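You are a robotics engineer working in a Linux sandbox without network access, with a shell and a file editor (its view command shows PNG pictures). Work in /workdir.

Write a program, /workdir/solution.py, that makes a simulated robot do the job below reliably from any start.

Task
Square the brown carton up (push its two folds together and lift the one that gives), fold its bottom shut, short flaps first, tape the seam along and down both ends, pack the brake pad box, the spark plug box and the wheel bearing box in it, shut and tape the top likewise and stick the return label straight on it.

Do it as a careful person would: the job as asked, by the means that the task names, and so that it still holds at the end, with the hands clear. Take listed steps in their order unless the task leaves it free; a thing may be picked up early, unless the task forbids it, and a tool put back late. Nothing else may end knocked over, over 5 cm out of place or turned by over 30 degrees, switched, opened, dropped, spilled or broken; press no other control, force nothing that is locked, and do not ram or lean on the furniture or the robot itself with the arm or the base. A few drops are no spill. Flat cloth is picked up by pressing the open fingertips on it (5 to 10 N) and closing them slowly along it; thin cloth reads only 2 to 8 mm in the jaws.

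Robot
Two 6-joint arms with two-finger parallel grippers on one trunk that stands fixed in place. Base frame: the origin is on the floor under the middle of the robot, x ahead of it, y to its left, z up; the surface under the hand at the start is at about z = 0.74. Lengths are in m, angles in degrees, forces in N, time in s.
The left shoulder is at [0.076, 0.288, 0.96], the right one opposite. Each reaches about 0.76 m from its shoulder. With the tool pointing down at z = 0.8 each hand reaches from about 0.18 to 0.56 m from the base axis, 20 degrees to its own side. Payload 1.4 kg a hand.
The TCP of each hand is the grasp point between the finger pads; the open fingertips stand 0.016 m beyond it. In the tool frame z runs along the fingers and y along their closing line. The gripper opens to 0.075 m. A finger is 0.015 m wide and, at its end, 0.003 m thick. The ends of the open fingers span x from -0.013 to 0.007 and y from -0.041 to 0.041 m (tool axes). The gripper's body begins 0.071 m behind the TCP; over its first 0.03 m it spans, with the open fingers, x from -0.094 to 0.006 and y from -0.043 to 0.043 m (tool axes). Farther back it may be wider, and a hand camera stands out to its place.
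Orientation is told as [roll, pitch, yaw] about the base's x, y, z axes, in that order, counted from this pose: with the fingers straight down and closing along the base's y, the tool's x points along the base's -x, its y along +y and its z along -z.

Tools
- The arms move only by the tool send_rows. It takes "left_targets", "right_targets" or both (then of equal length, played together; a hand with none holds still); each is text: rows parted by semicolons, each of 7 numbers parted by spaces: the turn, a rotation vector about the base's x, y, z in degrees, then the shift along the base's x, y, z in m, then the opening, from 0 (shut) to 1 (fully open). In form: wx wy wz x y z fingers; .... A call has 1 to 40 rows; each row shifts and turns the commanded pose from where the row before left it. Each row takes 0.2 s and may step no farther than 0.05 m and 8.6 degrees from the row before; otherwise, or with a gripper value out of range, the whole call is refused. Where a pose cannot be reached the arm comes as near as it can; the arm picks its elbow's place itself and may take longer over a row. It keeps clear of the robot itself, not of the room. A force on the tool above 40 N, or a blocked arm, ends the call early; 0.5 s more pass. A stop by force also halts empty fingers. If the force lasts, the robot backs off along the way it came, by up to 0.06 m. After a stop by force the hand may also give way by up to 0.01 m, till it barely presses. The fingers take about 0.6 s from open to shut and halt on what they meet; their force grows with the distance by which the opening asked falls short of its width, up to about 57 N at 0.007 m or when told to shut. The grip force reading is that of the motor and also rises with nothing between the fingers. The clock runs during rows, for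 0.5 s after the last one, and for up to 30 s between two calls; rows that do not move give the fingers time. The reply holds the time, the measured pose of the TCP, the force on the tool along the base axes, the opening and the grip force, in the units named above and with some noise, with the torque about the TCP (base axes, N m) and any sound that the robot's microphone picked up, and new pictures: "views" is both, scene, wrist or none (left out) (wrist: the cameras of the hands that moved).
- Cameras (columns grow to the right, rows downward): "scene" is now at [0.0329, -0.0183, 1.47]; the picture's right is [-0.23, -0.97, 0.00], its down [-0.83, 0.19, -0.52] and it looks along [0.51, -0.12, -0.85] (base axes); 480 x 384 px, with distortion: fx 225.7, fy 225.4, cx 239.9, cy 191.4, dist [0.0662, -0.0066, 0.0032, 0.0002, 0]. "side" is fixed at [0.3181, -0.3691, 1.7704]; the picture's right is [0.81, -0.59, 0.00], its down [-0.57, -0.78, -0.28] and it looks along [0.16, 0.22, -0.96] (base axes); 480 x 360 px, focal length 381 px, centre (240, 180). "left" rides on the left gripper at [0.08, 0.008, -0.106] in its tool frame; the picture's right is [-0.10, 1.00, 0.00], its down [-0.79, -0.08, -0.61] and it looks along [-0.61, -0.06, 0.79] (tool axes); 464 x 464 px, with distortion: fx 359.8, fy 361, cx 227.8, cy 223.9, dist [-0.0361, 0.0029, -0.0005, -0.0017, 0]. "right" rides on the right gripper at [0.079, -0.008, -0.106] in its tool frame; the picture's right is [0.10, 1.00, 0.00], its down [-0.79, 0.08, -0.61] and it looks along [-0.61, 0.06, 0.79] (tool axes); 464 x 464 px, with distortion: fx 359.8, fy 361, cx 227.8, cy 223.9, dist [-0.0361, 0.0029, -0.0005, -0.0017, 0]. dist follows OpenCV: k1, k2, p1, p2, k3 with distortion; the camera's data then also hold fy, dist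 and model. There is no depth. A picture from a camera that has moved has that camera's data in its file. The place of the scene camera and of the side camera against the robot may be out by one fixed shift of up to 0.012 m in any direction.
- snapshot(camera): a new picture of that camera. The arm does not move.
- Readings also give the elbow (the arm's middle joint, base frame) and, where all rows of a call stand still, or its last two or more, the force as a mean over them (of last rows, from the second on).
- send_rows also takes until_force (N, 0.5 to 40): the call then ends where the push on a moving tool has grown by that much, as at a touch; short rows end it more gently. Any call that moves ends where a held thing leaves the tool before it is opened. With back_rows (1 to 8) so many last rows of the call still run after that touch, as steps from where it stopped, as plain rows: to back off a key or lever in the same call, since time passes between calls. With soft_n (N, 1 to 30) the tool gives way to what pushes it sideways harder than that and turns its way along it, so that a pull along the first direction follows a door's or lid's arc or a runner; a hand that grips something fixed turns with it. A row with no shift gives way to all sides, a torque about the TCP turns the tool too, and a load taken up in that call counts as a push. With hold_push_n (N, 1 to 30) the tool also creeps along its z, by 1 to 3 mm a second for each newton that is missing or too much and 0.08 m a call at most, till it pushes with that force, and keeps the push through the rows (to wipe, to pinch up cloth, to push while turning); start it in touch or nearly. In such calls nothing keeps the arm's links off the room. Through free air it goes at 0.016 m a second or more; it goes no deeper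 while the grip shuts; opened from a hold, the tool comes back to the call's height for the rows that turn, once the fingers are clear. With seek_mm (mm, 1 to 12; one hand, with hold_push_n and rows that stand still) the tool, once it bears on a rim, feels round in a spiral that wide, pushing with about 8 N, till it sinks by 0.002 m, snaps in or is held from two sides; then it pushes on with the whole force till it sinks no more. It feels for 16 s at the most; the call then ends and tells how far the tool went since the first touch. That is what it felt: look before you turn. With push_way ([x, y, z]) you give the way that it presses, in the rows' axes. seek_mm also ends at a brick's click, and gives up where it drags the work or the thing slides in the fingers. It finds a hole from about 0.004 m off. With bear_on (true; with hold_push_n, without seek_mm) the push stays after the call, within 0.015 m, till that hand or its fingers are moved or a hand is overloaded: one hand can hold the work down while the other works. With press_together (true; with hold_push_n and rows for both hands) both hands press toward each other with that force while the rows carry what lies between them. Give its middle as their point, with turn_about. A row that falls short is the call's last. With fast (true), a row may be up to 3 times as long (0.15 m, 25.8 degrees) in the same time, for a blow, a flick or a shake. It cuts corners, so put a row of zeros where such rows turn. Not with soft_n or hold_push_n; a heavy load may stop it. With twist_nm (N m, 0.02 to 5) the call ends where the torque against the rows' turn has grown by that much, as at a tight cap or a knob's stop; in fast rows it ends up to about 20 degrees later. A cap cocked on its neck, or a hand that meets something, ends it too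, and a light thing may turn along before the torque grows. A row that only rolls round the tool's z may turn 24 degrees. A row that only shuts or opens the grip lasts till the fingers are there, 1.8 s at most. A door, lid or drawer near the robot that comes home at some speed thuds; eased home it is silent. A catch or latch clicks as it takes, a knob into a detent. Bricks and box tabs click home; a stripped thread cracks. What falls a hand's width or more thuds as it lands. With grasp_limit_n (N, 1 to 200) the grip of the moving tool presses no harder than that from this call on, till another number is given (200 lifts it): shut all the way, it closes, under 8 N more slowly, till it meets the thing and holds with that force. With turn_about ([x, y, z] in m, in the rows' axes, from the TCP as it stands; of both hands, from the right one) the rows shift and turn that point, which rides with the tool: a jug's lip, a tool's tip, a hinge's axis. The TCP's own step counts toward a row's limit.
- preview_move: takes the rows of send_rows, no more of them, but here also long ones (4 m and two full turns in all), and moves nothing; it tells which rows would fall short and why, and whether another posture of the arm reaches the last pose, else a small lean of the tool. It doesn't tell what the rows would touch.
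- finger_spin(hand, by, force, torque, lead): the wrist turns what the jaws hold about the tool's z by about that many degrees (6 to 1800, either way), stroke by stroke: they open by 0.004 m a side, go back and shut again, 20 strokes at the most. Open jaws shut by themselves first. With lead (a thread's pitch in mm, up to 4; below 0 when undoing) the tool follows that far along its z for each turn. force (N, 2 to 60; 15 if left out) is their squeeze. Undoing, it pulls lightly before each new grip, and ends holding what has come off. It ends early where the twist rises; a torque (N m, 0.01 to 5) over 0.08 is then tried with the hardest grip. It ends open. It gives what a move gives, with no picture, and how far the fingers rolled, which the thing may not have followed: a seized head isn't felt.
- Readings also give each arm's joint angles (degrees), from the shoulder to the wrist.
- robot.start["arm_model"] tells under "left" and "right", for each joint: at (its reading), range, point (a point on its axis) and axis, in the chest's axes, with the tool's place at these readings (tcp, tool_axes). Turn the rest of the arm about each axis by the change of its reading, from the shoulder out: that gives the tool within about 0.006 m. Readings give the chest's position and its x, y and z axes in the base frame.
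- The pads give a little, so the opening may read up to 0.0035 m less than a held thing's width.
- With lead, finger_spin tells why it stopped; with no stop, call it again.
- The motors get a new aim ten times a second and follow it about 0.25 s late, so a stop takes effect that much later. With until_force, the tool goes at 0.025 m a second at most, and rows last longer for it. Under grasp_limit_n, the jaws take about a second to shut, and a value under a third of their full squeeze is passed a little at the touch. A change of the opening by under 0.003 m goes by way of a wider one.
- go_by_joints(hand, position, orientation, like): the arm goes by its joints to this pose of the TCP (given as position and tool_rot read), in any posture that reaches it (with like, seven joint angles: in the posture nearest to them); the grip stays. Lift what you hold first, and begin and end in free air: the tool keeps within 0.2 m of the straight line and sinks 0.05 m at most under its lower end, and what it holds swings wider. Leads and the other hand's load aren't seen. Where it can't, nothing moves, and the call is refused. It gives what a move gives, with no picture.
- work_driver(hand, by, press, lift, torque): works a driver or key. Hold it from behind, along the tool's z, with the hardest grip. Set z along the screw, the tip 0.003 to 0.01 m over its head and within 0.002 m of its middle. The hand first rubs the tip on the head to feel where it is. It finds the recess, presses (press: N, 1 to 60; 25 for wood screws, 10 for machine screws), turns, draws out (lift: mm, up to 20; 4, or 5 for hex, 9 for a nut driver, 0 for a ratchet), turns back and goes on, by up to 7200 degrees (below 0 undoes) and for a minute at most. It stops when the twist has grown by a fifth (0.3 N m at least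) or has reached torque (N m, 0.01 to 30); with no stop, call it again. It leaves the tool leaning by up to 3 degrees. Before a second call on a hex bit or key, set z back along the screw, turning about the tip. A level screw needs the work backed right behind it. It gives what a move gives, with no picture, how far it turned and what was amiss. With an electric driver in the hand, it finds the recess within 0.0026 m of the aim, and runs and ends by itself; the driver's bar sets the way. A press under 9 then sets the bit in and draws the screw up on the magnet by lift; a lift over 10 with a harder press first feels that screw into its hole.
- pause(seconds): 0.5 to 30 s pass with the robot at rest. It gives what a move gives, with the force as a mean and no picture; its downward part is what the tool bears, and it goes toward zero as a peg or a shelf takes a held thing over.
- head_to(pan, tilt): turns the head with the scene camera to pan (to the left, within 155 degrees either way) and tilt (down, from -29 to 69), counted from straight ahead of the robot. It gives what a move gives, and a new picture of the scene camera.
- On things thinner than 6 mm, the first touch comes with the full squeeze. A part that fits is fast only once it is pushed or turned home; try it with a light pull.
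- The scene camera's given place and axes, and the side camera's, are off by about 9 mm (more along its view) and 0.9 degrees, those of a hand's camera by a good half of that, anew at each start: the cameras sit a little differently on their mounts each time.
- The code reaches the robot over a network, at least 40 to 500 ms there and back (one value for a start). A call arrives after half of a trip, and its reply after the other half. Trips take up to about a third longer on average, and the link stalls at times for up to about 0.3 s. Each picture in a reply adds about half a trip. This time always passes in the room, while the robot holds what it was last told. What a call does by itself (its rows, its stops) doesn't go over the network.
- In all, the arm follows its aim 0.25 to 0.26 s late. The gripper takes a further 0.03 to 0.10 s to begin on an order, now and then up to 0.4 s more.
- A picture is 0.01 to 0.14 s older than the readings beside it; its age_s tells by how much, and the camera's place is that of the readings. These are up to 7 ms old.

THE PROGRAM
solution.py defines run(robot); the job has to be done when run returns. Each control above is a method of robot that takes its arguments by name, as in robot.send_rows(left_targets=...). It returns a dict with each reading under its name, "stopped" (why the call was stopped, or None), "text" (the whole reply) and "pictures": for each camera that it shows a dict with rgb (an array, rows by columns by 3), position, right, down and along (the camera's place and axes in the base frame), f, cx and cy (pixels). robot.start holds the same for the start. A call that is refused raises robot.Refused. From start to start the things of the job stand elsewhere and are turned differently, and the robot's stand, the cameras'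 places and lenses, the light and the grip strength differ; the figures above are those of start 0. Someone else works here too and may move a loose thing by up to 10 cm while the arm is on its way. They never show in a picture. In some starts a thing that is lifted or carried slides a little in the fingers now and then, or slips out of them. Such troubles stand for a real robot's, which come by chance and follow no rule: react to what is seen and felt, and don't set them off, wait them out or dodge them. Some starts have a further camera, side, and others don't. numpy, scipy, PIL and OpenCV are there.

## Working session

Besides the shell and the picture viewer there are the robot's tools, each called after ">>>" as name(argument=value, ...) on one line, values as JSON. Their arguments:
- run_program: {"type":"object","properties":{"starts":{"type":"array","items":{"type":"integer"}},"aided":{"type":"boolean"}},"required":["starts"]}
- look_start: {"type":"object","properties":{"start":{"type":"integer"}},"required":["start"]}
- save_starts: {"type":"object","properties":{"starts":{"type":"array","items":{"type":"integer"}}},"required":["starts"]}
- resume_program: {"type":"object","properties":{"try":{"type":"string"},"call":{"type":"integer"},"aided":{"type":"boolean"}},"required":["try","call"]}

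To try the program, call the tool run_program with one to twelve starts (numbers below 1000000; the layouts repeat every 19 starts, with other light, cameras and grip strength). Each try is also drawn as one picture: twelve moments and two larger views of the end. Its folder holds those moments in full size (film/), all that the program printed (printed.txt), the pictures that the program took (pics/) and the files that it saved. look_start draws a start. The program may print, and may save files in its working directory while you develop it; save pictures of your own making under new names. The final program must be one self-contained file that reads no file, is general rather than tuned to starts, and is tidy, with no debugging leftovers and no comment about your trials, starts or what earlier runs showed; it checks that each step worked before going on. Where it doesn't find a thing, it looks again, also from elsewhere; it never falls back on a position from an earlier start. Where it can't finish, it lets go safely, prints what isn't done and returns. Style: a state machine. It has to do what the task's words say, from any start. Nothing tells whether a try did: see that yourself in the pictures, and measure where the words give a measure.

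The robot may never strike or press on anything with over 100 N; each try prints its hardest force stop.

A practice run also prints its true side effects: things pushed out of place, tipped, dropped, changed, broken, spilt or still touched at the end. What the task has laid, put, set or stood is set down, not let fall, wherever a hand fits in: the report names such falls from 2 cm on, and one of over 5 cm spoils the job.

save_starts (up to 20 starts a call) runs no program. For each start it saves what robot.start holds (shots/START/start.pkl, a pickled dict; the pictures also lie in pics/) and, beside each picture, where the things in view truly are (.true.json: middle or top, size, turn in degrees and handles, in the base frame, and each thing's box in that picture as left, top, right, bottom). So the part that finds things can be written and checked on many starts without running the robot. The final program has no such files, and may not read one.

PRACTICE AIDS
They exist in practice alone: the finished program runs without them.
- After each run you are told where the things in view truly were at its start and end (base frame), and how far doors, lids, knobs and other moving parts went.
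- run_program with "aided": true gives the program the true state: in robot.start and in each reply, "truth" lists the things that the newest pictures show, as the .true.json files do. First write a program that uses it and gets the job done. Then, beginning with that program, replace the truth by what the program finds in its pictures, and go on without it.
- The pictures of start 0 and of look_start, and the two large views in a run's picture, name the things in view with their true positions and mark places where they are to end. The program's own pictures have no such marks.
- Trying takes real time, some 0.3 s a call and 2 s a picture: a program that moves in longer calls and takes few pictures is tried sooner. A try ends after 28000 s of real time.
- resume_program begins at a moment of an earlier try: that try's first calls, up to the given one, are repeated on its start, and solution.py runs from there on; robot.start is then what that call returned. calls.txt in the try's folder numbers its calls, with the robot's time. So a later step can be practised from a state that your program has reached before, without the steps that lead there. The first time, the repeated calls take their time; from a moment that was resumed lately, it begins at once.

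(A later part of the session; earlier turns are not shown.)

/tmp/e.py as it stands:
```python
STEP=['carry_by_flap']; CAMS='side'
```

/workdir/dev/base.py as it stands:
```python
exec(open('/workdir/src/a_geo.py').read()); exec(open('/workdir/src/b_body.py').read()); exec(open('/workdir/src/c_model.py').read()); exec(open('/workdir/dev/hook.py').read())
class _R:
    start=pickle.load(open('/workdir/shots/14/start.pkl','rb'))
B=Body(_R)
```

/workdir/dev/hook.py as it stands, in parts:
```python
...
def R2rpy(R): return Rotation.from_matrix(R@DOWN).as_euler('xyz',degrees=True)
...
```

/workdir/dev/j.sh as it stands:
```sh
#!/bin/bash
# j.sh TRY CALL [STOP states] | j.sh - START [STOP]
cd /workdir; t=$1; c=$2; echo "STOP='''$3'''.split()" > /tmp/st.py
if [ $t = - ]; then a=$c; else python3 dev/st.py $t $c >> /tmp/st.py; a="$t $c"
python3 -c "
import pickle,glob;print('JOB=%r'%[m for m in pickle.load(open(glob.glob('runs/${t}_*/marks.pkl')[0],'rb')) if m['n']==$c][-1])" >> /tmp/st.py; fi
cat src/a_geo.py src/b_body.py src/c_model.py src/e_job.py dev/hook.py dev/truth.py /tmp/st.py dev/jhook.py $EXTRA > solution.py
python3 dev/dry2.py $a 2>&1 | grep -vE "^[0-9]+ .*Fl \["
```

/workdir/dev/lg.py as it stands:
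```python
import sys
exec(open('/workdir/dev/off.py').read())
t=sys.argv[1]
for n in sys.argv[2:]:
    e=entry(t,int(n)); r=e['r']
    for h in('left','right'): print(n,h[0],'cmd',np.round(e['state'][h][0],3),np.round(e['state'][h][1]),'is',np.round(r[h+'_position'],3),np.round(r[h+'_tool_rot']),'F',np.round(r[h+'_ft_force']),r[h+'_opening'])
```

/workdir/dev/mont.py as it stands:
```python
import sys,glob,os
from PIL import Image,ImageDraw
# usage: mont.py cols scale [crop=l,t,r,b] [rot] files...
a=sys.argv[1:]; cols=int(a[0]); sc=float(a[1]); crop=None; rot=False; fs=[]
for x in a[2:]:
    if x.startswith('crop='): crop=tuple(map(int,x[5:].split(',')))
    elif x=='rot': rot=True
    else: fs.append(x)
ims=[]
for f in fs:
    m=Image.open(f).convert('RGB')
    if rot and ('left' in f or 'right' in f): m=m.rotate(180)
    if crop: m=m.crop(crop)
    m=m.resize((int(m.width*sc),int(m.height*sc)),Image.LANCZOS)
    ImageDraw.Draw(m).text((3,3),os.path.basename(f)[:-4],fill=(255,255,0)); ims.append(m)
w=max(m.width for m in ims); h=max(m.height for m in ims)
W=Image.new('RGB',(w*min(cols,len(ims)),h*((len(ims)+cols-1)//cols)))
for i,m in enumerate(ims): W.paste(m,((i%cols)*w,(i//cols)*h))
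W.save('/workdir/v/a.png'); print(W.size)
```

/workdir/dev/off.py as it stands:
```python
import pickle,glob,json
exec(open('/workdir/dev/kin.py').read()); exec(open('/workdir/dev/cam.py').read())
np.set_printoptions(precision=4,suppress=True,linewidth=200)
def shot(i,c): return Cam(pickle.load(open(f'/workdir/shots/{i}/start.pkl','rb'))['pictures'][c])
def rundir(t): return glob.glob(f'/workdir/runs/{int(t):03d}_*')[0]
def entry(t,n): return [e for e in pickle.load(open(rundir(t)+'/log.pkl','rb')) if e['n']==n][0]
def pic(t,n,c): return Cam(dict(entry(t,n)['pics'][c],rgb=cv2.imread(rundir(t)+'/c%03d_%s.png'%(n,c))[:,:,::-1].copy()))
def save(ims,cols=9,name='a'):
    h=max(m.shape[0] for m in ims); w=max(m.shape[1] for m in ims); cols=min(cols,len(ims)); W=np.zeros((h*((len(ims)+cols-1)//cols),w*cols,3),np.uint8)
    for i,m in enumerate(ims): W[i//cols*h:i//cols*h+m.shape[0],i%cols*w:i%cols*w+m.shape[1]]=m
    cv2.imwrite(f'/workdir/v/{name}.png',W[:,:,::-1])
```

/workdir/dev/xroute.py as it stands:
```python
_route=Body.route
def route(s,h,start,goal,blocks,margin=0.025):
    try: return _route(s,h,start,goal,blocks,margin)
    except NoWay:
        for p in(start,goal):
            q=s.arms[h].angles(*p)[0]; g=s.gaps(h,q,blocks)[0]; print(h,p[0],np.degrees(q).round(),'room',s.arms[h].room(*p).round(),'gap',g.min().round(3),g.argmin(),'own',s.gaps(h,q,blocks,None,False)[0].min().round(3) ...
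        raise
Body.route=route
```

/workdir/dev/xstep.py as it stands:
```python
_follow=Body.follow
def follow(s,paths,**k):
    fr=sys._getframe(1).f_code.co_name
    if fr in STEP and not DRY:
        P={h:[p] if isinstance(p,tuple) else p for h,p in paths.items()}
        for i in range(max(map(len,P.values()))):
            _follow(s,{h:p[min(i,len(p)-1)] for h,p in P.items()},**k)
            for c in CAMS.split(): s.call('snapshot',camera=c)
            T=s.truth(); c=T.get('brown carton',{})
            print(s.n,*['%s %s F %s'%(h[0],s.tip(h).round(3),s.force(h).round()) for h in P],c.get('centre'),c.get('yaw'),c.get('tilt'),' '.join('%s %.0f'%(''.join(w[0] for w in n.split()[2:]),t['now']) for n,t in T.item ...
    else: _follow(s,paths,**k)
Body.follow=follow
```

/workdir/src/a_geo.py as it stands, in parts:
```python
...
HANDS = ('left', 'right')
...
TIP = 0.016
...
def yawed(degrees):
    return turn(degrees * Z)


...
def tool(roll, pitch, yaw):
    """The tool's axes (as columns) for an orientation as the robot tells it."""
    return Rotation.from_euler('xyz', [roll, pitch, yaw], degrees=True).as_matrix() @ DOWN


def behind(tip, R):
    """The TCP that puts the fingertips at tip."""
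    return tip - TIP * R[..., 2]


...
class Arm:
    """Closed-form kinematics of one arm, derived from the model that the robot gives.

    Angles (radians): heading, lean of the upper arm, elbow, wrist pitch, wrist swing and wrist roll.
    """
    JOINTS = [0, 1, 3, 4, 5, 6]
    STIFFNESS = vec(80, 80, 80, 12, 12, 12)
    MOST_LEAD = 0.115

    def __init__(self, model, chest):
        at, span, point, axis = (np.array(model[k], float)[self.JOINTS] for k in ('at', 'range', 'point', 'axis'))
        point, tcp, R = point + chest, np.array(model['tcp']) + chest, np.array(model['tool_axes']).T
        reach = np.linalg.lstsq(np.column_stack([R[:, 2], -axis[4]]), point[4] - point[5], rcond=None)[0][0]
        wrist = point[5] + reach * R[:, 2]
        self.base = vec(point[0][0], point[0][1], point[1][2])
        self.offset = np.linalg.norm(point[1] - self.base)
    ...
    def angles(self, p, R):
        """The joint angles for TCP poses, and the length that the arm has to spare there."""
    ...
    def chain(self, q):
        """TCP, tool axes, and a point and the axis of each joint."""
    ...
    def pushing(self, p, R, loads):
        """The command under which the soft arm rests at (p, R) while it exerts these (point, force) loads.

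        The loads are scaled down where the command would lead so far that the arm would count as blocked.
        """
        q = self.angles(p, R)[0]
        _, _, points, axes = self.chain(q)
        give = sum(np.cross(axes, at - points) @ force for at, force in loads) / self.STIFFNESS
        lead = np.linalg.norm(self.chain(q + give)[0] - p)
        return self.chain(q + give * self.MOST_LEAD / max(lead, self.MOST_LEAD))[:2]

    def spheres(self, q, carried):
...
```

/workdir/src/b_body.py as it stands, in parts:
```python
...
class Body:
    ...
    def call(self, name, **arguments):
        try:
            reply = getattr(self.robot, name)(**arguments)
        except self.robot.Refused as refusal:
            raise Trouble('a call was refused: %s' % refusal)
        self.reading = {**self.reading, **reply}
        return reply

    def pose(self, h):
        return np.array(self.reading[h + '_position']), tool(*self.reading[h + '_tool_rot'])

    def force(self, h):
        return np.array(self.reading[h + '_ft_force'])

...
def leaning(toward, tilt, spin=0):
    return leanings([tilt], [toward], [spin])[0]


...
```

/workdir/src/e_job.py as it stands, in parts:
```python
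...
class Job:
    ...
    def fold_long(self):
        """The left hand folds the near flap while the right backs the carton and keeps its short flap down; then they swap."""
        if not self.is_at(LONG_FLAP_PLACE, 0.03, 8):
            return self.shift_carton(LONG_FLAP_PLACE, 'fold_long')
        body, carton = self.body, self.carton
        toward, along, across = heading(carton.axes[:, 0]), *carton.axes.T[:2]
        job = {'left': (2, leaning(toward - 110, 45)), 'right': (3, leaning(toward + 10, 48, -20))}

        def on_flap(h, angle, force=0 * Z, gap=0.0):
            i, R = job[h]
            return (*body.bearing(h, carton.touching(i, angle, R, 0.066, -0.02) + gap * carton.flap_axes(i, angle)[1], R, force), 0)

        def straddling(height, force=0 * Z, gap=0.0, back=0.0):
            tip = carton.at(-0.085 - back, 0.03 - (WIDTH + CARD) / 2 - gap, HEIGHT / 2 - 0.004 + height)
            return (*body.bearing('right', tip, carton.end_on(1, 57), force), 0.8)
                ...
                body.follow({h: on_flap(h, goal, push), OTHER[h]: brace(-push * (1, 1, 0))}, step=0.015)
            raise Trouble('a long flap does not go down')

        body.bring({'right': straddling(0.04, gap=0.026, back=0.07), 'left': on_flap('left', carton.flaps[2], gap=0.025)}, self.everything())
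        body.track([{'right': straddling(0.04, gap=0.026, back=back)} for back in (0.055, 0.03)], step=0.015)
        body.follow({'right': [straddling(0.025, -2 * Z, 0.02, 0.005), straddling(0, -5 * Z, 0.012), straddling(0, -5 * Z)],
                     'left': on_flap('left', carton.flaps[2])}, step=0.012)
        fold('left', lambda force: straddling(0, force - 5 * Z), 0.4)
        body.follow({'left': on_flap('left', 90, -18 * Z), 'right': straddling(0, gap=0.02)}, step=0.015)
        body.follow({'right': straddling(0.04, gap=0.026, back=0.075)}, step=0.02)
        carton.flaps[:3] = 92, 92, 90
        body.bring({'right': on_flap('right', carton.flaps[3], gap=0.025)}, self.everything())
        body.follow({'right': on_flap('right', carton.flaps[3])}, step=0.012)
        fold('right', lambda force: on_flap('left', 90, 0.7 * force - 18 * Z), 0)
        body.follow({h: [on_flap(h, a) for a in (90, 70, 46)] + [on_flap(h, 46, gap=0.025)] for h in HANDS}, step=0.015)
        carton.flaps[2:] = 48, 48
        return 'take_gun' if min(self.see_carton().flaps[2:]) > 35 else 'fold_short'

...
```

>>> resume_program(try="047_start14", call=75, aided=true)

```text
start 14: the program ran to its end; ended at 210 s after 11 calls; force stops 0; side effects: rt carton right bottom is still touched; rt carton front bottom is still touched; picture: runs/048_start14/film.png
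truly, at the start (base frame, m): brown carton middle [0.46, -0.06, 0.742], turned -90.0 degrees; brake pad box middle [0.321, 0.267, 0.757], turned -93.0 degrees; brown carton inside top [0.415, -0.06, 0.828], turned -90.0 degrees; spark plug box middle [0.365, 0.119, 0.753], turned -65.0 degrees; wheel bearing box middle [0.545, 0.323, 0.752], turned 61.0 degrees; return label middle [0.585, 0.19, 0.815], turned -90.0 degrees; brown carton front bottom flap middle [0.366, -0.06, 0.742], turned to 0.0 degrees (shut 90.0, open 0.0); brown carton left bottom flap middle [0.37, -0.025, 0.749], turned to 0.0 degrees (shut 90.0, open 0.0); brown carton back bottom flap middle [0.366, -0.23, 0.752], turned to 0.0 degrees (shut 90.0, open 0.0); brown carton left wall middle [0.46, -0.025, 0.749], turned to 2.0 degrees (shut 90.0, open 0.0); brown carton back wall middle [0.46, -0.23, 0.752], turned to 178.0 degrees (shut 90.0, open 0.0); brown carton left top flap middle [0.55, -0.025, 0.749], turned to 0.0 degrees (shut 90.0, open 0.0); brown carton front top flap middle [0.554, -0.06, 0.742], turned to 0.0 degrees (shut 90.0, open 0.0); label feeder middle [0.611, 0.19, 0.777], turned -90.0 degrees; brown carton back top flap middle [0.554, -0.23, 0.752], turned to 0.0 degrees (shut 90.0, open 0.0)
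truly, at the end (base frame, m): brown carton middle [0.356, -0.14, 0.876], turned -118.0 degrees; brake pad box middle [0.321, 0.267, 0.757], turned -93.0 degrees; brown carton inside top [0.432, -0.181, 0.921], turned -118.0 degrees; spark plug box middle [0.365, 0.12, 0.753], turned -66.0 degrees; wheel bearing box middle [0.545, 0.323, 0.752], turned 61.0 degrees; return label middle [0.585, 0.19, 0.815], turned -90.0 degrees; brown carton front bottom flap middle [0.394, -0.161, 0.928], turned to 88.9 degrees (shut 90.0, open 0.0); brown carton right bottom flap middle [0.395, -0.249, 0.914], turned to 102.5 degrees (shut 90.0, open 0.0); brown carton right wall middle [0.376, -0.287, 0.876], turned to 91.6 degrees (shut 90.0, open 0.0); brown carton back bottom flap middle [0.512, -0.219, 0.97], turned to -1.4 degrees (shut 90.0, open 0.0); brown carton left bottom flap middle [0.472, -0.111, 0.922], turned to 92.2 degrees (shut 90.0, open 0.0); brown carton back wall middle [0.511, -0.218, 0.876], turned to 88.4 degrees (shut 90.0, open 0.0); brown carton left wall middle [0.491, -0.072, 0.876], turned to 91.6 degrees (shut 90.0, open 0.0); brown carton front top flap middle [0.357, -0.141, 0.783], turned to 1.1 degrees (shut 90.0, open 0.0); brown carton back top flap middle [0.511, -0.218, 0.783], turned to -0.1 degrees (shut 90.0, open 0.0); brown carton left top flap middle [0.491, -0.072, 0.787], turned to 0.0 degrees (shut 90.0, open 0.0)
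truly, parts that move: brown carton front bottom flap turns from 90 (shut) to 0 (open) degrees: 0 at the start, -1.5 to 89.3 on the way, 88.9 at the end; brown carton left bottom flap turns from 90 (shut) to 0 (open) degrees: 0 at the start, 0 to 172 on the way, 92.2 at the end; brown carton back bottom flap turns from 90 (shut) to 0 (open) degrees: 0 at the start, -13.4 to 9.4 on the way, -1.4 at the end; brown carton left wall turns from 90 (shut) to 0 (open) degrees: 2 at the start, 2 to 92.1 on the way, 91.6 at the end; brown carton back wall turns from 90 (shut) to 0 (open) degrees: 178 at the start, 87.9 to 178 on the way, 88.4 at the end; brown carton left top flap turns from 90 (shut) to 0 (open) degrees: 0 at the start, 0 to 0 on the way, 0 at the end; brown carton front top flap turns from 90 (shut) to 0 (open) degrees: 0 at the start, 0 to 1.6 on the way, 1.1 at the end; brown carton back top flap turns from 90 (shut) to 0 (open) degrees: 0 at the start, -0.7 to 0.2 on the way, -0.1 at the end
## 75 fold_long
TROUBLE 86 a move was cut short: stopped in row 4 (left hand): the arm was blocked (hand on something outside); the commanded pose is now the measured one [] [879, 264]
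```

```bash
cd /workdir; python3 dev/lg.py 048 84 85 86; python3 dev/lg.py 031 134 135 136 137 138 139 140 141 | grep " r "; grep -n "def fold5" -A28 dev/ops*.py | cut -c1-220; python3 dev/lg.py 044 22 23 24; python3 dev/lg.py 026 106 107 108 109
```

```text
84 l cmd [ 0.387 -0.164  0.917] [  1. -37. -49.] is [ 0.396 -0.185  0.966] [ -1. -46. -47.] F [-1.  1.  5.] 0.0002
84 r cmd [ 0.425 -0.294  0.914] [  8. -54.  55.] is [ 0.437 -0.299  0.923] [  3. -56.  59.] F [ 2. -1.  3.] 0.0605
85 l cmd [ 0.383 -0.156  0.889] [  1. -34. -49.] is [ 0.4   -0.188  0.948] [ -1. -45. -47.] F [-0. -2.  5.] 0.0002
85 r cmd [ 0.435 -0.305  0.915] [  2. -53.  59.] is [ 0.438 -0.301  0.923] [  2. -56.  59.] F [ 0. -0.  0.] 0.0599
86 l cmd [ 0.402 -0.188  0.942] [ -1. -46. -47.] is [ 0.402 -0.188  0.942] [ -1. -46. -47.] F [-0.  1.  3.] 0.0002
86 r cmd [ 0.457 -0.307  0.936] [ -1. -57.  63.] is [ 0.457 -0.307  0.936] [ -1. -57.  63.] F [-0.  1.  0.] 0.0599
134 r cmd [ 0.301 -0.163  0.873] [  0. -24.  30.] is [ 0.361 -0.128  0.94 ] [  0. -43.  30.] F [-3. -1. 18.] 0.0
135 r cmd [ 0.324 -0.155  0.883] [ -1. -29.  30.] is [ 0.363 -0.128  0.941] [ -0. -44.  30.] F [-6. -2. 19.] 0.0
136 r cmd [ 0.324 -0.155  0.883] [ -1. -29.  30.] is [ 0.363 -0.128  0.941] [ -0. -44.  30.] F [-6. -2. 19.] 0.0
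137 r cmd [ 0.322 -0.156  0.882] [ -1. -29.  30.] is [ 0.363 -0.128  0.941] [  0. -44.  30.] F [-6. -2. 18.] 0.0
138 r cmd [ 0.322 -0.156  0.882] [ -1. -29.  30.] is [ 0.363 -0.128  0.941] [  0. -44.  30.] F [-6. -2. 18.] 0.0
139 r cmd [ 0.311 -0.16   0.877] [ -0. -26.  30.] is [ 0.362 -0.128  0.94 ] [  0. -43.  30.] F [-3. -1. 18.] 0.0
140 r cmd [ 0.311 -0.16   0.877] [ -0. -26.  30.] is [ 0.362 -0.128  0.94 ] [  0. -43.  30.] F [-3. -1. 18.] 0.0
141 r cmd [ 0.296 -0.165  0.871] [  0. -23.  30.] is [ 0.362 -0.128  0.938] [  0. -43.  30.] F [-2.  0. 20.] 0.0
dev/ops2.py:94:def fold5(b,K,Rs,blocks,r=0.066):
dev/ops2.py-95-    flap=dict(right=2,left=3)
dev/ops2.py-96-    def pose(h,a,gap=0,r=r): return on_flap(K,flap[h],a,Rs[h],r)[0]+gap*K.flap_axes(flap[h],a)[1],Rs[h]
dev/ops2.py-97-    def exert(h,pose,F): return b.arms[h].pushing(*pose,[(pose[0],F)])
dev/ops2.py-98-    def one(h,brace,down):
dev/ops2.py-99-        grid=np.arange(-20,111,2.); arc=np.array([pose(h,a)[0] for a in grid]); now=lambda:grid[np.argmin(np.linalg.norm(arc-b.pose(h)[0],axis=1))]
dev/ops2.py-100-        F=7; goal=0
dev/ops2.py-101-        for n in range(14):
dev/ops2.py-102-            goal=min(92,max(goal,now()+18)); al,nm=K.flap_axes(flap[h],goal-8); f=-F*nm-2*al
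dev/ops2.py-103-            b.follow({h:exert(h,pose(h,goal),f),OTHER[h]:exert(OTHER[h],brace,-f*[1,1,0]*(0.7 if down>5 else 1)-down*Z)},step=0.015)
dev/ops2.py-104-            F=np.clip(F+0.12*(goal-now()),2,14); b.rep('%.0f: %d %.1f'%(goal,now(),F))
dev/ops2.py-105-            if now()>84: break
dev/ops2.py-106-    start=dict(right=pose('right',0,0.02),left=pose('left',0,0.02,0.025))
dev/ops2.py-107-    for h in HANDS[::-1]: b.grip(h,0); b.travel(h,start[h],blocks+K.blocks(hollow=True))
dev/ops2.py-108-    b.follow(dict(right=pose('right',0),left=pose('left',0,0,0.025)),step=0.012); b.rep('ready')
dev/ops2.py-109-    one('right',pose('left',0,0,0.025),0)
dev/ops2.py-110-    b.follow(dict(right=exert('right',pose('right',90),-18*Z),left=[pose('left',0,0.015,0.025),pose('left',0,0.015),pose('left',0)]),step=0.015); b.rep('held')
dev/ops2.py-111-    one('left',pose('right',90),18)
dev/ops2.py-112-    b.follow({h:[pose(h,a) for a in (90,70,46)]+[pose(h,46,0.025)] for h in HANDS},step=0.015); b.rep('free')
dev/ops2.py-113-    K.flaps[2]=K.flaps[3]=46
22 l cmd [0.446 0.101 0.738] [-12.  -8.  -0.] is [0.449 0.096 0.752] [-13.  -8.  -0.] F [ 0. -1.  6.] 0.0
22 r cmd [ 0.452 -0.38   0.744] [14. -9.  0.] is [ 0.455 -0.381  0.757] [ 14. -10.  -0.] F [-0. -1.  6.] 0.0
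23 l cmd [ 0.449 -0.017  0.775] [-30. -12.  -3.] is [0.45  0.054 0.754] [-16. -10.  -1.] F [-2. 16.  3.] 0.0
23 r cmd [ 0.431 -0.263  0.762] [32. -4.  1.] is [ 0.456 -0.355  0.757] [ 14. -10.   0.] F [  0. -20.   6.] 0.0
24 l cmd [ 0.449 -0.022  0.775] [-29. -12.  -3.] is [0.45  0.055 0.754] [-15.  -9.  -1.] F [-2. 16.  3.] 0.0
24 r cmd [ 0.437 -0.254  0.835] [32. -5.  1.] is [ 0.459 -0.349  0.813] [ 14. -11.   1.] F [ -0. -21.   0.] 0.0
106 l cmd [ 0.392 -0.054  0.96 ] [ 20. -71. -23.] is [ 0.32  -0.143  0.98 ] [-15. -69.  -9.] F [-22.  -5.   5.] 0.0
106 r cmd [ 0.364 -0.117  0.964] [19. -9. 26.] is [ 0.483 -0.086  1.007] [ 14. -39.  27.] F [21.  6.  6.] 0.0
107 l cmd [ 0.395 -0.051  0.951] [ 21. -70. -24.] is [ 0.322 -0.147  0.979] [-19. -70.  -6.] F [-23.  -4.   7.] 0.0
107 r cmd [ 0.354 -0.121  0.954] [19. -8. 26.] is [ 0.482 -0.086  1.005] [ 13. -40.  27.] F [21.  5.  8.] 0.0
108 l cmd [ 0.395 -0.051  0.951] [ 21. -70. -24.] is [ 0.322 -0.147  0.979] [-19. -70.  -6.] F [-23.  -4.   7.] 0.0
108 r cmd [ 0.354 -0.121  0.954] [19. -8. 26.] is [ 0.482 -0.086  1.005] [ 13. -40.  27.] F [21.  5.  8.] 0.0
109 l cmd [ 0.318 -0.154  0.978] [-24. -70.  -2.] is [ 0.318 -0.154  0.978] [-24. -70.  -2.] F [-2.  1.  0.] 0.0
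109 r cmd [ 0.488 -0.086  1.01 ] [ 12. -44.  28.] is [ 0.488 -0.086  1.01 ] [ 12. -44.  28.] F [2. 1. 1.] 0.0
```

```bash
cd /workdir; cat > dev/y5.py <<'E'
def exp(b):
    Arm.MOST_LEAD=0.3
    p,R=b.pose('left'); p=p-0.006*Z; t=p+TIP*R[:,2]; arm=b.arms['left']
    for rnd in range(2):
      try:
        for F in ((8,9,10,11,12,13,14,15,16,18,20) if rnd==0 else (6,11,13,15)):
            b.follow({'left':arm.pushing(p,R,[(t,-F*Z)])},step=0.015)
            print(F,'lead %.3f'%np.linalg.norm(b.aim['left'][0]-b.pose('left')[0]),np.degrees(arm.angles(*b.aim['left'])[0]-arm.angles(*b.pose('left'))[0]).round(1),b.force('left'),b.pose('left')[0])
      except Trouble as e: print(F,e,b.last['text'][:300]); b.call('snapshot',camera='side')
E
cat dev/b.sh; dev/b.sh 048 85 dev/y5.py | tail -3
```

```text
#!/bin/bash
# b.sh try call files...   (try=- and call=start for a fresh run)
cd /workdir; t=$1; c=$2; shift 2
if [ $t = - ]; then echo > /tmp/st.py; a=$c; else python3 dev/st.py $t $c > /tmp/st.py; a="$t $c"; fi
cat src/a_geo.py src/b_body.py src/c_model.py dev/hook.py /tmp/st.py "$@" > solution.py
python3 dev/dry2.py $a 2>&1 | grep -vE "^[0-9]+ .*Fl \["
11 lead 0.000 [ 0.  0. -0.  0. -0. -0.] [-0.3 -1.6  4.9] [ 0.3721 -0.1483  0.8617]
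13 lead 0.000 [ 0.  0. -0.  0. -0. -0.] [-0.3 -1.6  4.9] [ 0.3663 -0.14    0.849 ]
15 lead 0.000 [ 0.  0. -0.  0. -0. -0.] [-0.3 -1.6  4.9] [ 0.3602 -0.1314  0.8368]
```

>>> resume_program(try="048_start14", call=85, aided=true)

```text
start 14: the program ran to its end; ended at 217 s after 9 calls; force stops 0; side effects: rt carton back is still touched; rt carton right bottom is still touched; rt carton front bottom is still touched; picture: runs/049_start14/film.png
truly, at the start (base frame, m): brown carton middle [0.46, -0.06, 0.742], turned -90.0 degrees; brake pad box middle [0.321, 0.267, 0.757], turned -93.0 degrees; brown carton inside top [0.415, -0.06, 0.828], turned -90.0 degrees; spark plug box middle [0.365, 0.119, 0.753], turned -65.0 degrees; wheel bearing box middle [0.545, 0.323, 0.752], turned 61.0 degrees; return label middle [0.585, 0.19, 0.815], turned -90.0 degrees; brown carton front bottom flap middle [0.366, -0.06, 0.742], turned to 0.0 degrees (shut 90.0, open 0.0); brown carton left bottom flap middle [0.37, -0.025, 0.749], turned to 0.0 degrees (shut 90.0, open 0.0); brown carton back bottom flap middle [0.366, -0.23, 0.752], turned to 0.0 degrees (shut 90.0, open 0.0); brown carton left wall middle [0.46, -0.025, 0.749], turned to 2.0 degrees (shut 90.0, open 0.0); brown carton back wall middle [0.46, -0.23, 0.752], turned to 178.0 degrees (shut 90.0, open 0.0); brown carton left top flap middle [0.55, -0.025, 0.749], turned to 0.0 degrees (shut 90.0, open 0.0); brown carton front top flap middle [0.554, -0.06, 0.742], turned to 0.0 degrees (shut 90.0, open 0.0); label feeder middle [0.611, 0.19, 0.777], turned -90.0 degrees; brown carton back top flap middle [0.554, -0.23, 0.752], turned to 0.0 degrees (shut 90.0, open 0.0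)
truly, at the end (base frame, m): brown carton middle [0.356, -0.14, 0.876], turned -118.0 degrees; brake pad box middle [0.321, 0.267, 0.757], turned -93.0 degrees; brown carton inside top [0.432, -0.182, 0.921], turned -118.0 degrees; spark plug box middle [0.365, 0.12, 0.753], turned -66.0 degrees; wheel bearing box middle [0.545, 0.323, 0.752], turned 61.0 degrees; return label middle [0.585, 0.19, 0.815], turned -90.0 degrees; brown carton front bottom flap middle [0.393, -0.161, 0.928], turned to 88.7 degrees (shut 90.0, open 0.0); brown carton right bottom flap middle [0.391, -0.254, 0.899], turned to 124.4 degrees (shut 90.0, open 0.0); brown carton right wall middle [0.375, -0.286, 0.876], turned to 91.9 degrees (shut 90.0, open 0.0); brown carton left bottom flap middle [0.472, -0.11, 0.922], turned to 91.9 degrees (shut 90.0, open 0.0); brown carton back wall middle [0.511, -0.218, 0.876], turned to 88.1 degrees (shut 90.0, open 0.0); brown carton back bottom flap middle [0.512, -0.218, 0.97], turned to -1.4 degrees (shut 90.0, open 0.0); brown carton left wall middle [0.491, -0.072, 0.876], turned to 91.9 degrees (shut 90.0, open 0.0); brown carton back top flap middle [0.511, -0.218, 0.783], turned to -0.7 degrees (shut 90.0, open 0.0); brown carton front top flap middle [0.357, -0.141, 0.783], turned to 1.6 degrees (shut 90.0, open 0.0); brown carton left top flap middle [0.491, -0.072, 0.787], turned to 0.0 degrees (shut 90.0, open 0.0)
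truly, parts that move: brown carton front bottom flap turns from 90 (shut) to 0 (open) degrees: 0 at the start, -1.4 to 90.5 on the way, 88.7 at the end; brown carton left bottom flap turns from 90 (shut) to 0 (open) degrees: 0 at the start, 0 to 92.7 on the way, 91.9 at the end; brown carton back bottom flap turns from 90 (shut) to 0 (open) degrees: 0 at the start, -1.4 to 0 on the way, -1.4 at the end; brown carton left wall turns from 90 (shut) to 0 (open) degrees: 2 at the start, 2 to 92.1 on the way, 91.9 at the end; brown carton back wall turns from 90 (shut) to 0 (open) degrees: 178 at the start, 87.9 to 178 on the way, 88.1 at the end; brown carton left top flap turns from 90 (shut) to 0 (open) degrees: 0 at the start, 0 to 0 on the way, 0 at the end; brown carton front top flap turns from 90 (shut) to 0 (open) degrees: 0 at the start, 0 to 1.6 on the way, 1.6 at the end; brown carton back top flap turns from 90 (shut) to 0 (open) degrees: 0 at the start, -0.7 to 0.2 on the way, -0.7 at the end
8 lead 0.066 [-0.   3.1  2.6  5.1 -0.2 -0.1] [-0.2  0.   7.3] [ 0.399  -0.1867  0.9393]
9 lead 0.075 [-0.   3.5  2.6  6.8 -0.3 -0. ] [-0.3 -0.6  7.3] [ 0.4003 -0.1887  0.9391]
10 lead 0.083 [-0.   3.9  2.9  7.6 -0.3 -0. ] [-0.8  0.6  9.3] [ 0.4003 -0.1888  0.9387]
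11 lead 0.091 [ 0.   4.3  3.1  8.4 -0.4  0. ] [-0.4  1.1  8.8] [ 0.4003 -0.1888  0.9382]
12 a move was cut short: stopped in row 1 (left hand): the arm was blocked (hand on something outside); the commanded pose is now the measured one t: 212.4
left_position: [0.402, -0.1925, 0.9425]
left_tool_rot: [-1.8, -46.7, -46.7]
left_ft_force: [-0.5, 0.8, 1.6]
left_ft_torque: [-0.01, 0.05, 0.02]
left_opening: 0.0
left_gripper_force: 39.1
left_joint angles: [56.2, 44.0, 0.0, 62.2, 27.3, 95.1, 6.5]
left_elbow: [0.1736, 0.132, 1.1481]
right_po
6 lead 0.051 [ 0.1  2.3  1.7  4.9 -0.2 -0. ] [-0.6  1.6  6.2] [ 0.4004 -0.1896  0.9399]
11 a move was cut short: stopped in row 3 (left hand): the arm was blocked (hand on something outside); the commanded pose is now the measured one t: 216.2
left_position: [0.4016, -0.192, 0.9425]
left_tool_rot: [-1.7, -46.5, -46.8]
left_ft_force: [-0.8, 0.5, 1.8]
left_ft_torque: [-0.01, 0.05, 0.0]
left_opening: 0.0
left_gripper_force: 39.7
left_joint angles: [56.2, 44.0, 0.0, 62.0, 27.6, 95.1, 6.5]
left_elbow: [0.1736, 0.132, 1.1481]
right_pos
```

```bash
cd /workdir; cat > /tmp/p2.py <<'E'
exec(open('/workdir/dev/base.py').read())
import glob
out=[]
for f in sorted(glob.glob('runs/0*/log.pkl')):
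    try: L=pickle.load(open(f,'rb'))
    except Exception as e: continue
    for e in L:
        if 'state' not in e or e.get('name')!='send_rows': continue
        for h in HANDS:
            try: c=(np.array(e['state'][h][0]),tool(*e['state'][h][1])); m=(np.array(e['r'][h+'_position']),tool(*e['r'][h+'_tool_rot']))
            except Exception: continue
            dq=np.degrees(B.arms[h].angles(*c)[0]-B.arms[h].angles(*m)[0]); out.append((np.r_[np.abs(dq),abs(c[0][2]-m[0][2])*1000,np.linalg.norm(c[0]-m[0])*1000,np.linalg.norm(e['r'][h+'_ft_force'])],f[5:8],e['n'],h))
for k in range(8):
    o=max(out,key=lambda o:o[0][k]); print(k,o[0].round(1),*o[1:])
o=sorted(out,key=lambda o:-(o[0][7]-3.6*o[0][8]))[:6]
for x in o: print(x[0].round(1),*x[1:])
E
python3 /tmp/p2.py; python3 dev/mont.py 2 3 crop=150,90,350,260 runs/049_*/c09*side.png
```

```text
0 [  8.8   2.5   1.8   3.4  13.8   3.4  28.1 123.7  24.3] 026 107 left
1 [ 0.4  6.4  3.3  5.7  0.6  0.4 74.  87.9 23. ] 035 206 left
2 [  1.4   2.6   5.   16.6   0.3   0.3  76.4 115.8  16.3] 025 89 right
3 [  1.1   0.4   5.   27.4   2.4   0.8  50.6 142.   23.3] 026 107 right
4 [  6.3   0.7   1.    5.8  16.6   5.9  22.4 100.7  19.8] 043 24 right
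5 [ 5.3  1.9  0.6  4.7 15.5 13.6 30.3 96.8 16. ] 035 206 right
6 [ 0.   4.3  3.1  8.4  0.4  0.  76.7 91.1  8.9] 049 89 left
7 [  1.1   0.4   5.   27.4   2.4   0.8  50.6 142.   23.3] 026 107 right
[ 0.   4.3  3.1  8.4  0.4  0.  76.7 91.1  8.9] 049 89 left
[  1.1   0.4   5.   27.4   2.4   0.8  50.6 142.   23.3] 026 107 right
[  1.4   2.6   5.   16.6   0.3   0.3  76.4 115.8  16.3] 025 89 right
[ 0.1  4.7  3.3 10.3  1.6  0.2 71.4 95.1 12. ] 037 205 left
[ 0.3  3.   2.5  6.5  0.1  0.7 58.5 68.9  5.2] 048 85 left
[ 0.   4.8  3.2 10.5  1.5  0.1 71.5 95.3 12.6] 038 209 left
(1200, 510)
```

View /workdir/v/a.png

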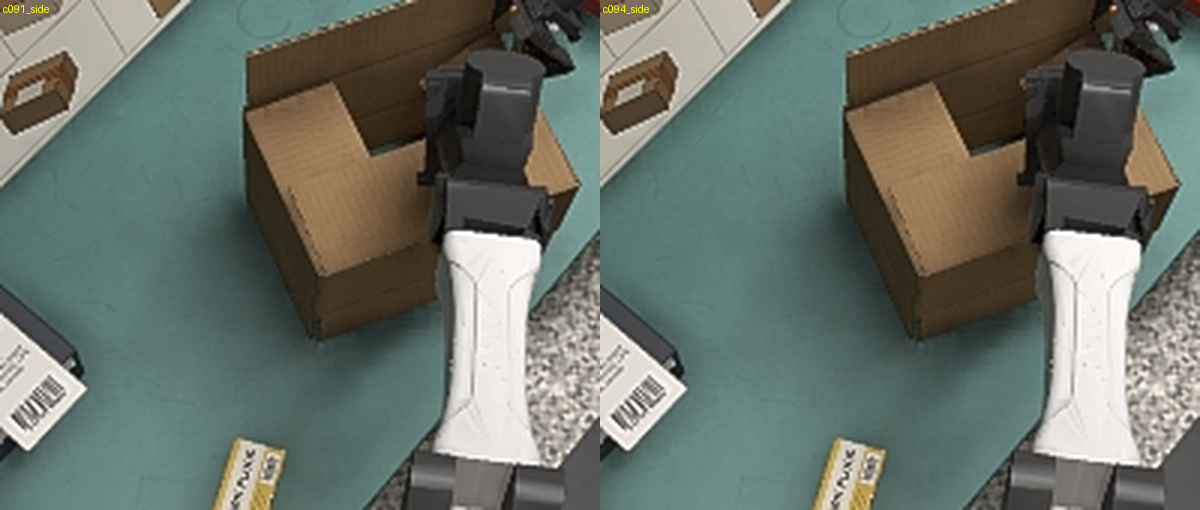

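```bash
cd /workdir; cat > dev/y5.py <<'E'
def exp(b):
    Arm.MOST_LEAD=0.3
    p,R=b.pose('left'); t=p+TIP*R[:,2]-0.006*Z; arm=b.arms['left']
    R=R@yawed(-75); p=behind(t,R); b.follow({'left':arm.pushing(p,R,[(t,-6*Z)])})
    for rnd in range(1):
      try:
        for F in ((9,11,12,13,14,15,16,18,20,23)):
            b.follow({'left':arm.pushing(p,R,[(t,-F*Z)])},step=0.015)
            print(F,'lead',(b.aim['left'][0]-b.pose('left')[0]).round(3),b.force('left'),b.pose('left')[0])
      except Trouble as e: print(F,e)
E
dev/b.sh 048 85 dev/y5.py | grep BAD
```

```text
(no output)
```

>>> resume_program(try="048_start14", call=85, aided=true)

```text
start 14: the program ran to its end; ended at 213 s after 3 calls; force stops 0; side effects: rt carton back is still touched; rt carton right bottom is still touched; rt carton front bottom is still touched; picture: runs/050_start14/film.png
truly, at the start (base frame, m): brown carton middle [0.46, -0.06, 0.742], turned -90.0 degrees; brake pad box middle [0.321, 0.267, 0.757], turned -93.0 degrees; brown carton inside top [0.415, -0.06, 0.828], turned -90.0 degrees; spark plug box middle [0.365, 0.119, 0.753], turned -65.0 degrees; wheel bearing box middle [0.545, 0.323, 0.752], turned 61.0 degrees; return label middle [0.585, 0.19, 0.815], turned -90.0 degrees; brown carton front bottom flap middle [0.366, -0.06, 0.742], turned to 0.0 degrees (shut 90.0, open 0.0); brown carton left bottom flap middle [0.37, -0.025, 0.749], turned to 0.0 degrees (shut 90.0, open 0.0); brown carton back bottom flap middle [0.366, -0.23, 0.752], turned to 0.0 degrees (shut 90.0, open 0.0); brown carton left wall middle [0.46, -0.025, 0.749], turned to 2.0 degrees (shut 90.0, open 0.0); brown carton back wall middle [0.46, -0.23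, 0.752], turned to 178.0 degrees (shut 90.0, open 0.0); brown carton left top flap middle [0.55, -0.025, 0.749], turned to 0.0 degrees (shut 90.0, open 0.0); brown carton front top flap middle [0.554, -0.06, 0.742], turned to 0.0 degrees (shut 90.0, open 0.0); label feeder middle [0.611, 0.19, 0.777], turned -90.0 degrees; brown carton back top flap middle [0.554, -0.23, 0.752], turned to 0.0 degrees (shut 90.0, open 0.0)
truly, at the end (base frame, m): brown carton middle [0.355, -0.14, 0.876], turned -118.0 degrees; brake pad box middle [0.321, 0.267, 0.757], turned -93.0 degrees; brown carton inside top [0.432, -0.181, 0.921], turned -118.0 degrees; spark plug box middle [0.365, 0.12, 0.753], turned -66.0 degrees; wheel bearing box middle [0.545, 0.323, 0.752], turned 61.0 degrees; return label middle [0.585, 0.19, 0.815], turned -90.0 degrees; brown carton front bottom flap middle [0.393, -0.161, 0.928], turned to 88.5 degrees (shut 90.0, open 0.0); brown carton right bottom flap middle [0.391, -0.255, 0.898], turned to 125.2 degrees (shut 90.0, open 0.0); brown carton right wall middle [0.376, -0.286, 0.876], turned to 91.8 degrees (shut 90.0, open 0.0); brown carton left bottom flap middle [0.472, -0.11, 0.921], turned to 92.4 degrees (shut 90.0, open 0.0); brown carton back bottom flap middle [0.512, -0.218, 0.97], turned to -1.4 degrees (shut 90.0, open 0.0); brown carton back wall middle [0.511, -0.218, 0.876], turned to 88.2 degrees (shut 90.0, open 0.0); brown carton left wall middle [0.491, -0.072, 0.876], turned to 91.8 degrees (shut 90.0, open 0.0); brown carton front top flap middle [0.357, -0.141, 0.783], turned to 1.5 degrees (shut 90.0, open 0.0); brown carton back top flap middle [0.511, -0.218, 0.783], turned to -0.6 degrees (shut 90.0, open 0.0);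 brown carton left top flap middle [0.491, -0.072, 0.787], turned to 0.0 degrees (shut 90.0, open 0.0)
truly, parts that move: brown carton front bottom flap turns from 90 (shut) to 0 (open) degrees: 0 at the start, 0 to 90.5 on the way, 88.5 at the end; brown carton left bottom flap turns from 90 (shut) to 0 (open) degrees: 0 at the start, 0 to 93.1 on the way, 92.4 at the end; brown carton back bottom flap turns from 90 (shut) to 0 (open) degrees: 0 at the start, -1.4 to 0 on the way, -1.4 at the end; brown carton left wall turns from 90 (shut) to 0 (open) degrees: 2 at the start, 2 to 92.1 on the way, 91.8 at the end; brown carton back wall turns from 90 (shut) to 0 (open) degrees: 178 at the start, 87.9 to 178 on the way, 88.2 at the end; brown carton left top flap turns from 90 (shut) to 0 (open) degrees: 0 at the start, 0 to 0 on the way, 0 at the end; brown carton front top flap turns from 90 (shut) to 0 (open) degrees: 0 at the start, 0 to 1.6 on the way, 1.5 at the end; brown carton back top flap turns from 90 (shut) to 0 (open) degrees: 0 at the start, -0.7 to 0 on the way, -0.6 at the end
9 lead [-0.028  0.037 -0.067] [ 0.6 -1.2  6.9] [ 0.4038 -0.1889  0.9331]
11 a move was cut short: stopped in row 2 (left hand): the arm was blocked; the commanded pose is now the measured one
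```

```bash
cd /workdir; cat > dev/y5.py <<'E'
def exp(b):
    Arm.MOST_LEAD=0.3
    p,R=b.pose('left'); t=p+TIP*R[:,2]-0.006*Z; arm=b.arms['left']; p=behind(t,R)
    b.follow({'left':arm.pushing(p,R,[(t,-6*Z)])})
    def say(r): print(r['t'],r['stopped'],b.force('left'),b.pose('left')[0],b.reading['left_tool_rot'],{k:v for k,v in r.items() if not k.startswith(('left_','right_','chest','head','t','pic','stopped'))})
    for F in (10,14,18):
        say(b.call('send_rows',left_targets=';'.join(['0 0 0 0 0 0 0']*15),hold_push_n=F,push_way=[0,0,-1],bear_on=True,views='none'))
        say(b.call('send_rows',right_targets='0 0 0 0 0 0.003 0.8;0 0 0 0 0 0 0.8',views='none'))
    say(b.call('send_rows',left_targets='0 0 0 0 0 0.005 0',views='none'))
    for k in range(5): say(b.call('send_rows',left_targets='0 0 0 0 0 0.02 0',views='none'))
    print(b.aim['left'][0],R2rpy(b.aim['left'][1]))
E
dev/b.sh 048 85 dev/y5.py | tail -1
```

```text
[ 0.3858 -0.1676  0.8961] [  0.3081 -36.896  -48.3964]
```

>>> resume_program(try="048_start14", call=85, aided=true)

```text
start 14: the program ran to its end; ended at 229 s after 13 calls; force stops 0; side effects: rt carton right bottom is still touched; rt carton front bottom is still touched; picture: runs/051_start14/film.png
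truly, at the start (base frame, m): brown carton middle [0.46, -0.06, 0.742], turned -90.0 degrees; brake pad box middle [0.321, 0.267, 0.757], turned -93.0 degrees; brown carton inside top [0.415, -0.06, 0.828], turned -90.0 degrees; spark plug box middle [0.365, 0.119, 0.753], turned -65.0 degrees; wheel bearing box middle [0.545, 0.323, 0.752], turned 61.0 degrees; return label middle [0.585, 0.19, 0.815], turned -90.0 degrees; brown carton front bottom flap middle [0.366, -0.06, 0.742], turned to 0.0 degrees (shut 90.0, open 0.0); brown carton left bottom flap middle [0.37, -0.025, 0.749], turned to 0.0 degrees (shut 90.0, open 0.0); brown carton back bottom flap middle [0.366, -0.23, 0.752], turned to 0.0 degrees (shut 90.0, open 0.0); brown carton left wall middle [0.46, -0.025, 0.749], turned to 2.0 degrees (shut 90.0, open 0.0); brown carton back wall middle [0.46, -0.23, 0.752], turned to 178.0 degrees (shut 90.0, open 0.0); brown carton left top flap middle [0.55, -0.025, 0.749], turned to 0.0 degrees (shut 90.0, open 0.0); brown carton front top flap middle [0.554, -0.06, 0.742], turned to 0.0 degrees (shut 90.0, open 0.0); label feeder middle [0.611, 0.19, 0.777], turned -90.0 degrees; brown carton back top flap middle [0.554, -0.23, 0.752], turned to 0.0 degrees (shut 90.0, open 0.0)
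truly, at the end (base frame, m): brown carton middle [0.344, -0.13, 0.876], turned -117.0 degrees; brake pad box middle [0.321, 0.267, 0.757], turned -93.0 degrees; brown carton inside top [0.421, -0.17, 0.921], turned -117.0 degrees; spark plug box middle [0.365, 0.12, 0.753], turned -66.0 degrees; wheel bearing box middle [0.545, 0.323, 0.752], turned 61.0 degrees; return label middle [0.585, 0.19, 0.815], turned -90.0 degrees; brown carton right bottom flap middle [0.382, -0.247, 0.903], turned to 117.3 degrees (shut 90.0, open 0.0); brown carton front bottom flap middle [0.381, -0.149, 0.937], turned to 76.1 degrees (shut 90.0, open 0.0); brown carton back bottom flap middle [0.496, -0.216, 0.97], turned to -1.4 degrees (shut 90.0, open 0.0); brown carton right wall middle [0.364, -0.281, 0.876], turned to 87.7 degrees (shut 90.0, open 0.0); brown carton back wall middle [0.495, -0.216, 0.876], turned to 92.3 degrees (shut 90.0, open 0.0); brown carton left bottom flap middle [0.455, -0.102, 0.922], turned to 92.1 degrees (shut 90.0, open 0.0); brown carton back top flap middle [0.496, -0.216, 0.783], turned to -0.9 degrees (shut 90.0, open 0.0); brown carton left wall middle [0.476, -0.065, 0.876], turned to 87.7 degrees (shut 90.0, open 0.0); brown carton front top flap middle [0.346, -0.131, 0.783], turned to 2.8 degrees (shut 90.0, open 0.0); brown carton left top flap middle [0.476, -0.065, 0.787], turned to 0.0 degrees (shut 90.0, open 0.0)
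truly, parts that move: brown carton front bottom flap turns from 90 (shut) to 0 (open) degrees: 0 at the start, 0 to 91 on the way, 76.1 at the end; brown carton left bottom flap turns from 90 (shut) to 0 (open) degrees: 0 at the start, 0 to 97.9 on the way, 92.1 at the end; brown carton back bottom flap turns from 90 (shut) to 0 (open) degrees: 0 at the start, -1.4 to 0 on the way, -1.4 at the end; brown carton left wall turns from 90 (shut) to 0 (open) degrees: 2 at the start, 2 to 92.1 on the way, 87.7 at the end; brown carton back wall turns from 90 (shut) to 0 (open) degrees: 178 at the start, 87.9 to 178 on the way, 92.3 at the end; brown carton left top flap turns from 90 (shut) to 0 (open) degrees: 0 at the start, 0 to 0 on the way, 0 at the end; brown carton front top flap turns from 90 (shut) to 0 (open) degrees: 0 at the start, -0.4 to 3.1 on the way, 2.8 at the end; brown carton back top flap turns from 90 (shut) to 0 (open) degrees: 0 at the start, -0.9 to 1.4 on the way, -0.9 at the end
212.2 None [-0.2 -0.7  7.2] [ 0.4075 -0.1995  0.9378] [-2.3, -49.5, -46.3] {"left joints allow a turn about the tool's z of": [120.0, -110.0]}
213.3 None [ 0.6 -0.2  8.6] [ 0.4078 -0.2003  0.9374] [-2.4, -49.8, -46.3] {"right joints allow a turn about the tool's z of": [200.0, -40.0]}
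217.5 stopped in row 15 (left hand): the arm was blocked (hand on something outside); the commanded pose is now the measured one [-0.6  1.3  2.8] [ 0.4161 -0.2108  0.937 ] [-4.2, -54.3, -44.5] {"left joints allow a turn about the tool's z of": [120.0, -110.0], 'stops so far': 1}
218.6 None [0.5 1.5 1.6] [ 0.4171 -0.212   0.9389] [-4.3, -54.8, -44.3] {"right joints allow a turn about the tool's z of": [200.0, -40.0], 'stops so far': 1}
222.3 None [-0.2  0.4  7. ] [ 0.4313 -0.231   0.9216] [-8.1, -63.7, -40.7] {"left joints allow a turn about the tool's z of": [120.0, -110.0], 'stops so far': 1}
223.6 None [-0.2  1.7  8.5] [ 0.4344 -0.2359  0.9196] [-9.4, -65.5, -39.5] {"right joints allow a turn about the tool's z of": [200.0, -40.0], 'stops so far': 1}
224.5 None [-0.5  0.7  7.7] [ 0.435  -0.2365  0.9195] [-9.6, -65.8, -39.3] {"left joints allow a turn about the tool's z of": [120.0, -110.0], 'stops so far': 1}
225.4 None [-0.6  0.   5.1] [ 0.4351 -0.2356  0.9198] [-9.2, -65.3, -39.7] {"left joints allow a turn about the tool's z of": [120.0, -110.0], 'stops so far': 1}
226.2 None [ 0.8 -1.7  3. ] [ 0.431  -0.2321  0.9204] [-8.0, -62.9, -41.1] {"left joints allow a turn about the tool's z of": [120.0, -110.0], 'stops so far': 1}
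227.1 None [ 0.5 -0.7  1.6] [ 0.4259 -0.2248  0.9206] [-6.2, -59.6, -42.7] {"left joints allow a turn about the tool's z of": [120.0, -110.0], 'stops so far': 1}
228.0 None [-0.1 -1.7  1.2] [ 0.4233 -0.2209  0.9287] [-5.4, -57.6, -43.5] {"left joints allow a turn about the tool's z of": [120.0, -110.0], 'stops so far': 1}
228.9 None [ 1.  -1.2  0. ] [ 0.4216 -0.2177  0.9409] [-4.8, -56.1, -44.0] {"left joints allow a turn about the tool's z of": [120.0, -110.0], 'stops so far': 1}
[ 0.3857 -0.1677  0.8959] [  0.3105 -36.8963 -48.3983]
```

```bash
cd /workdir; python3 - <<'E'
s=open('src/a_geo.py').read()
s=s.replace('''        lead = np.linalg.norm(self.chain(q + give)[0] - p)
        return self.chain(q + give * self.MOST_LEAD / max(lead, self.MOST_LEAD))[:2]
''','''        lead = np.linalg.norm(self.chain(q + give)[0] - p) - 0.0036 * np.linalg.norm(sum(force for _, force in loads))
        return self.chain(q + give * self.MOST_LEAD / max(lead, self.MOST_LEAD))[:2]
''').replace("MOST_LEAD = 0.115","MOST_LEAD = 0.047")
open('src/a_geo.py','w').write(s)
s=open('src/e_job.py').read()
s=s.replace("on_flap('left', 90, -18 * Z)","on_flap('left', 90, -10 * Z)").replace("0.7 * force - 18 * Z","0.5 * force - 9 * Z")
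s=s.replace("leaning(toward - 110, 45)","leaning(toward - 110, 40)")
open('src/e_job.py','w').write(s)
E
echo "STEP=['fold']; CAMS='side'" > /tmp/e.py; EXTRA="dev/xroute.py /tmp/e.py dev/xstep.py" dev/j.sh 047 75 "tape"
```

```text
## 75 fold_long
## 94 take_gun
   clasp 0.8 [(array([-0.91, -0.14, -0.4 ]), 0.65), (array([ 0.57, -0.63, -0.53]), 0)] [0. 0. 0.]
## 105 take_gun
## 105 tape
```

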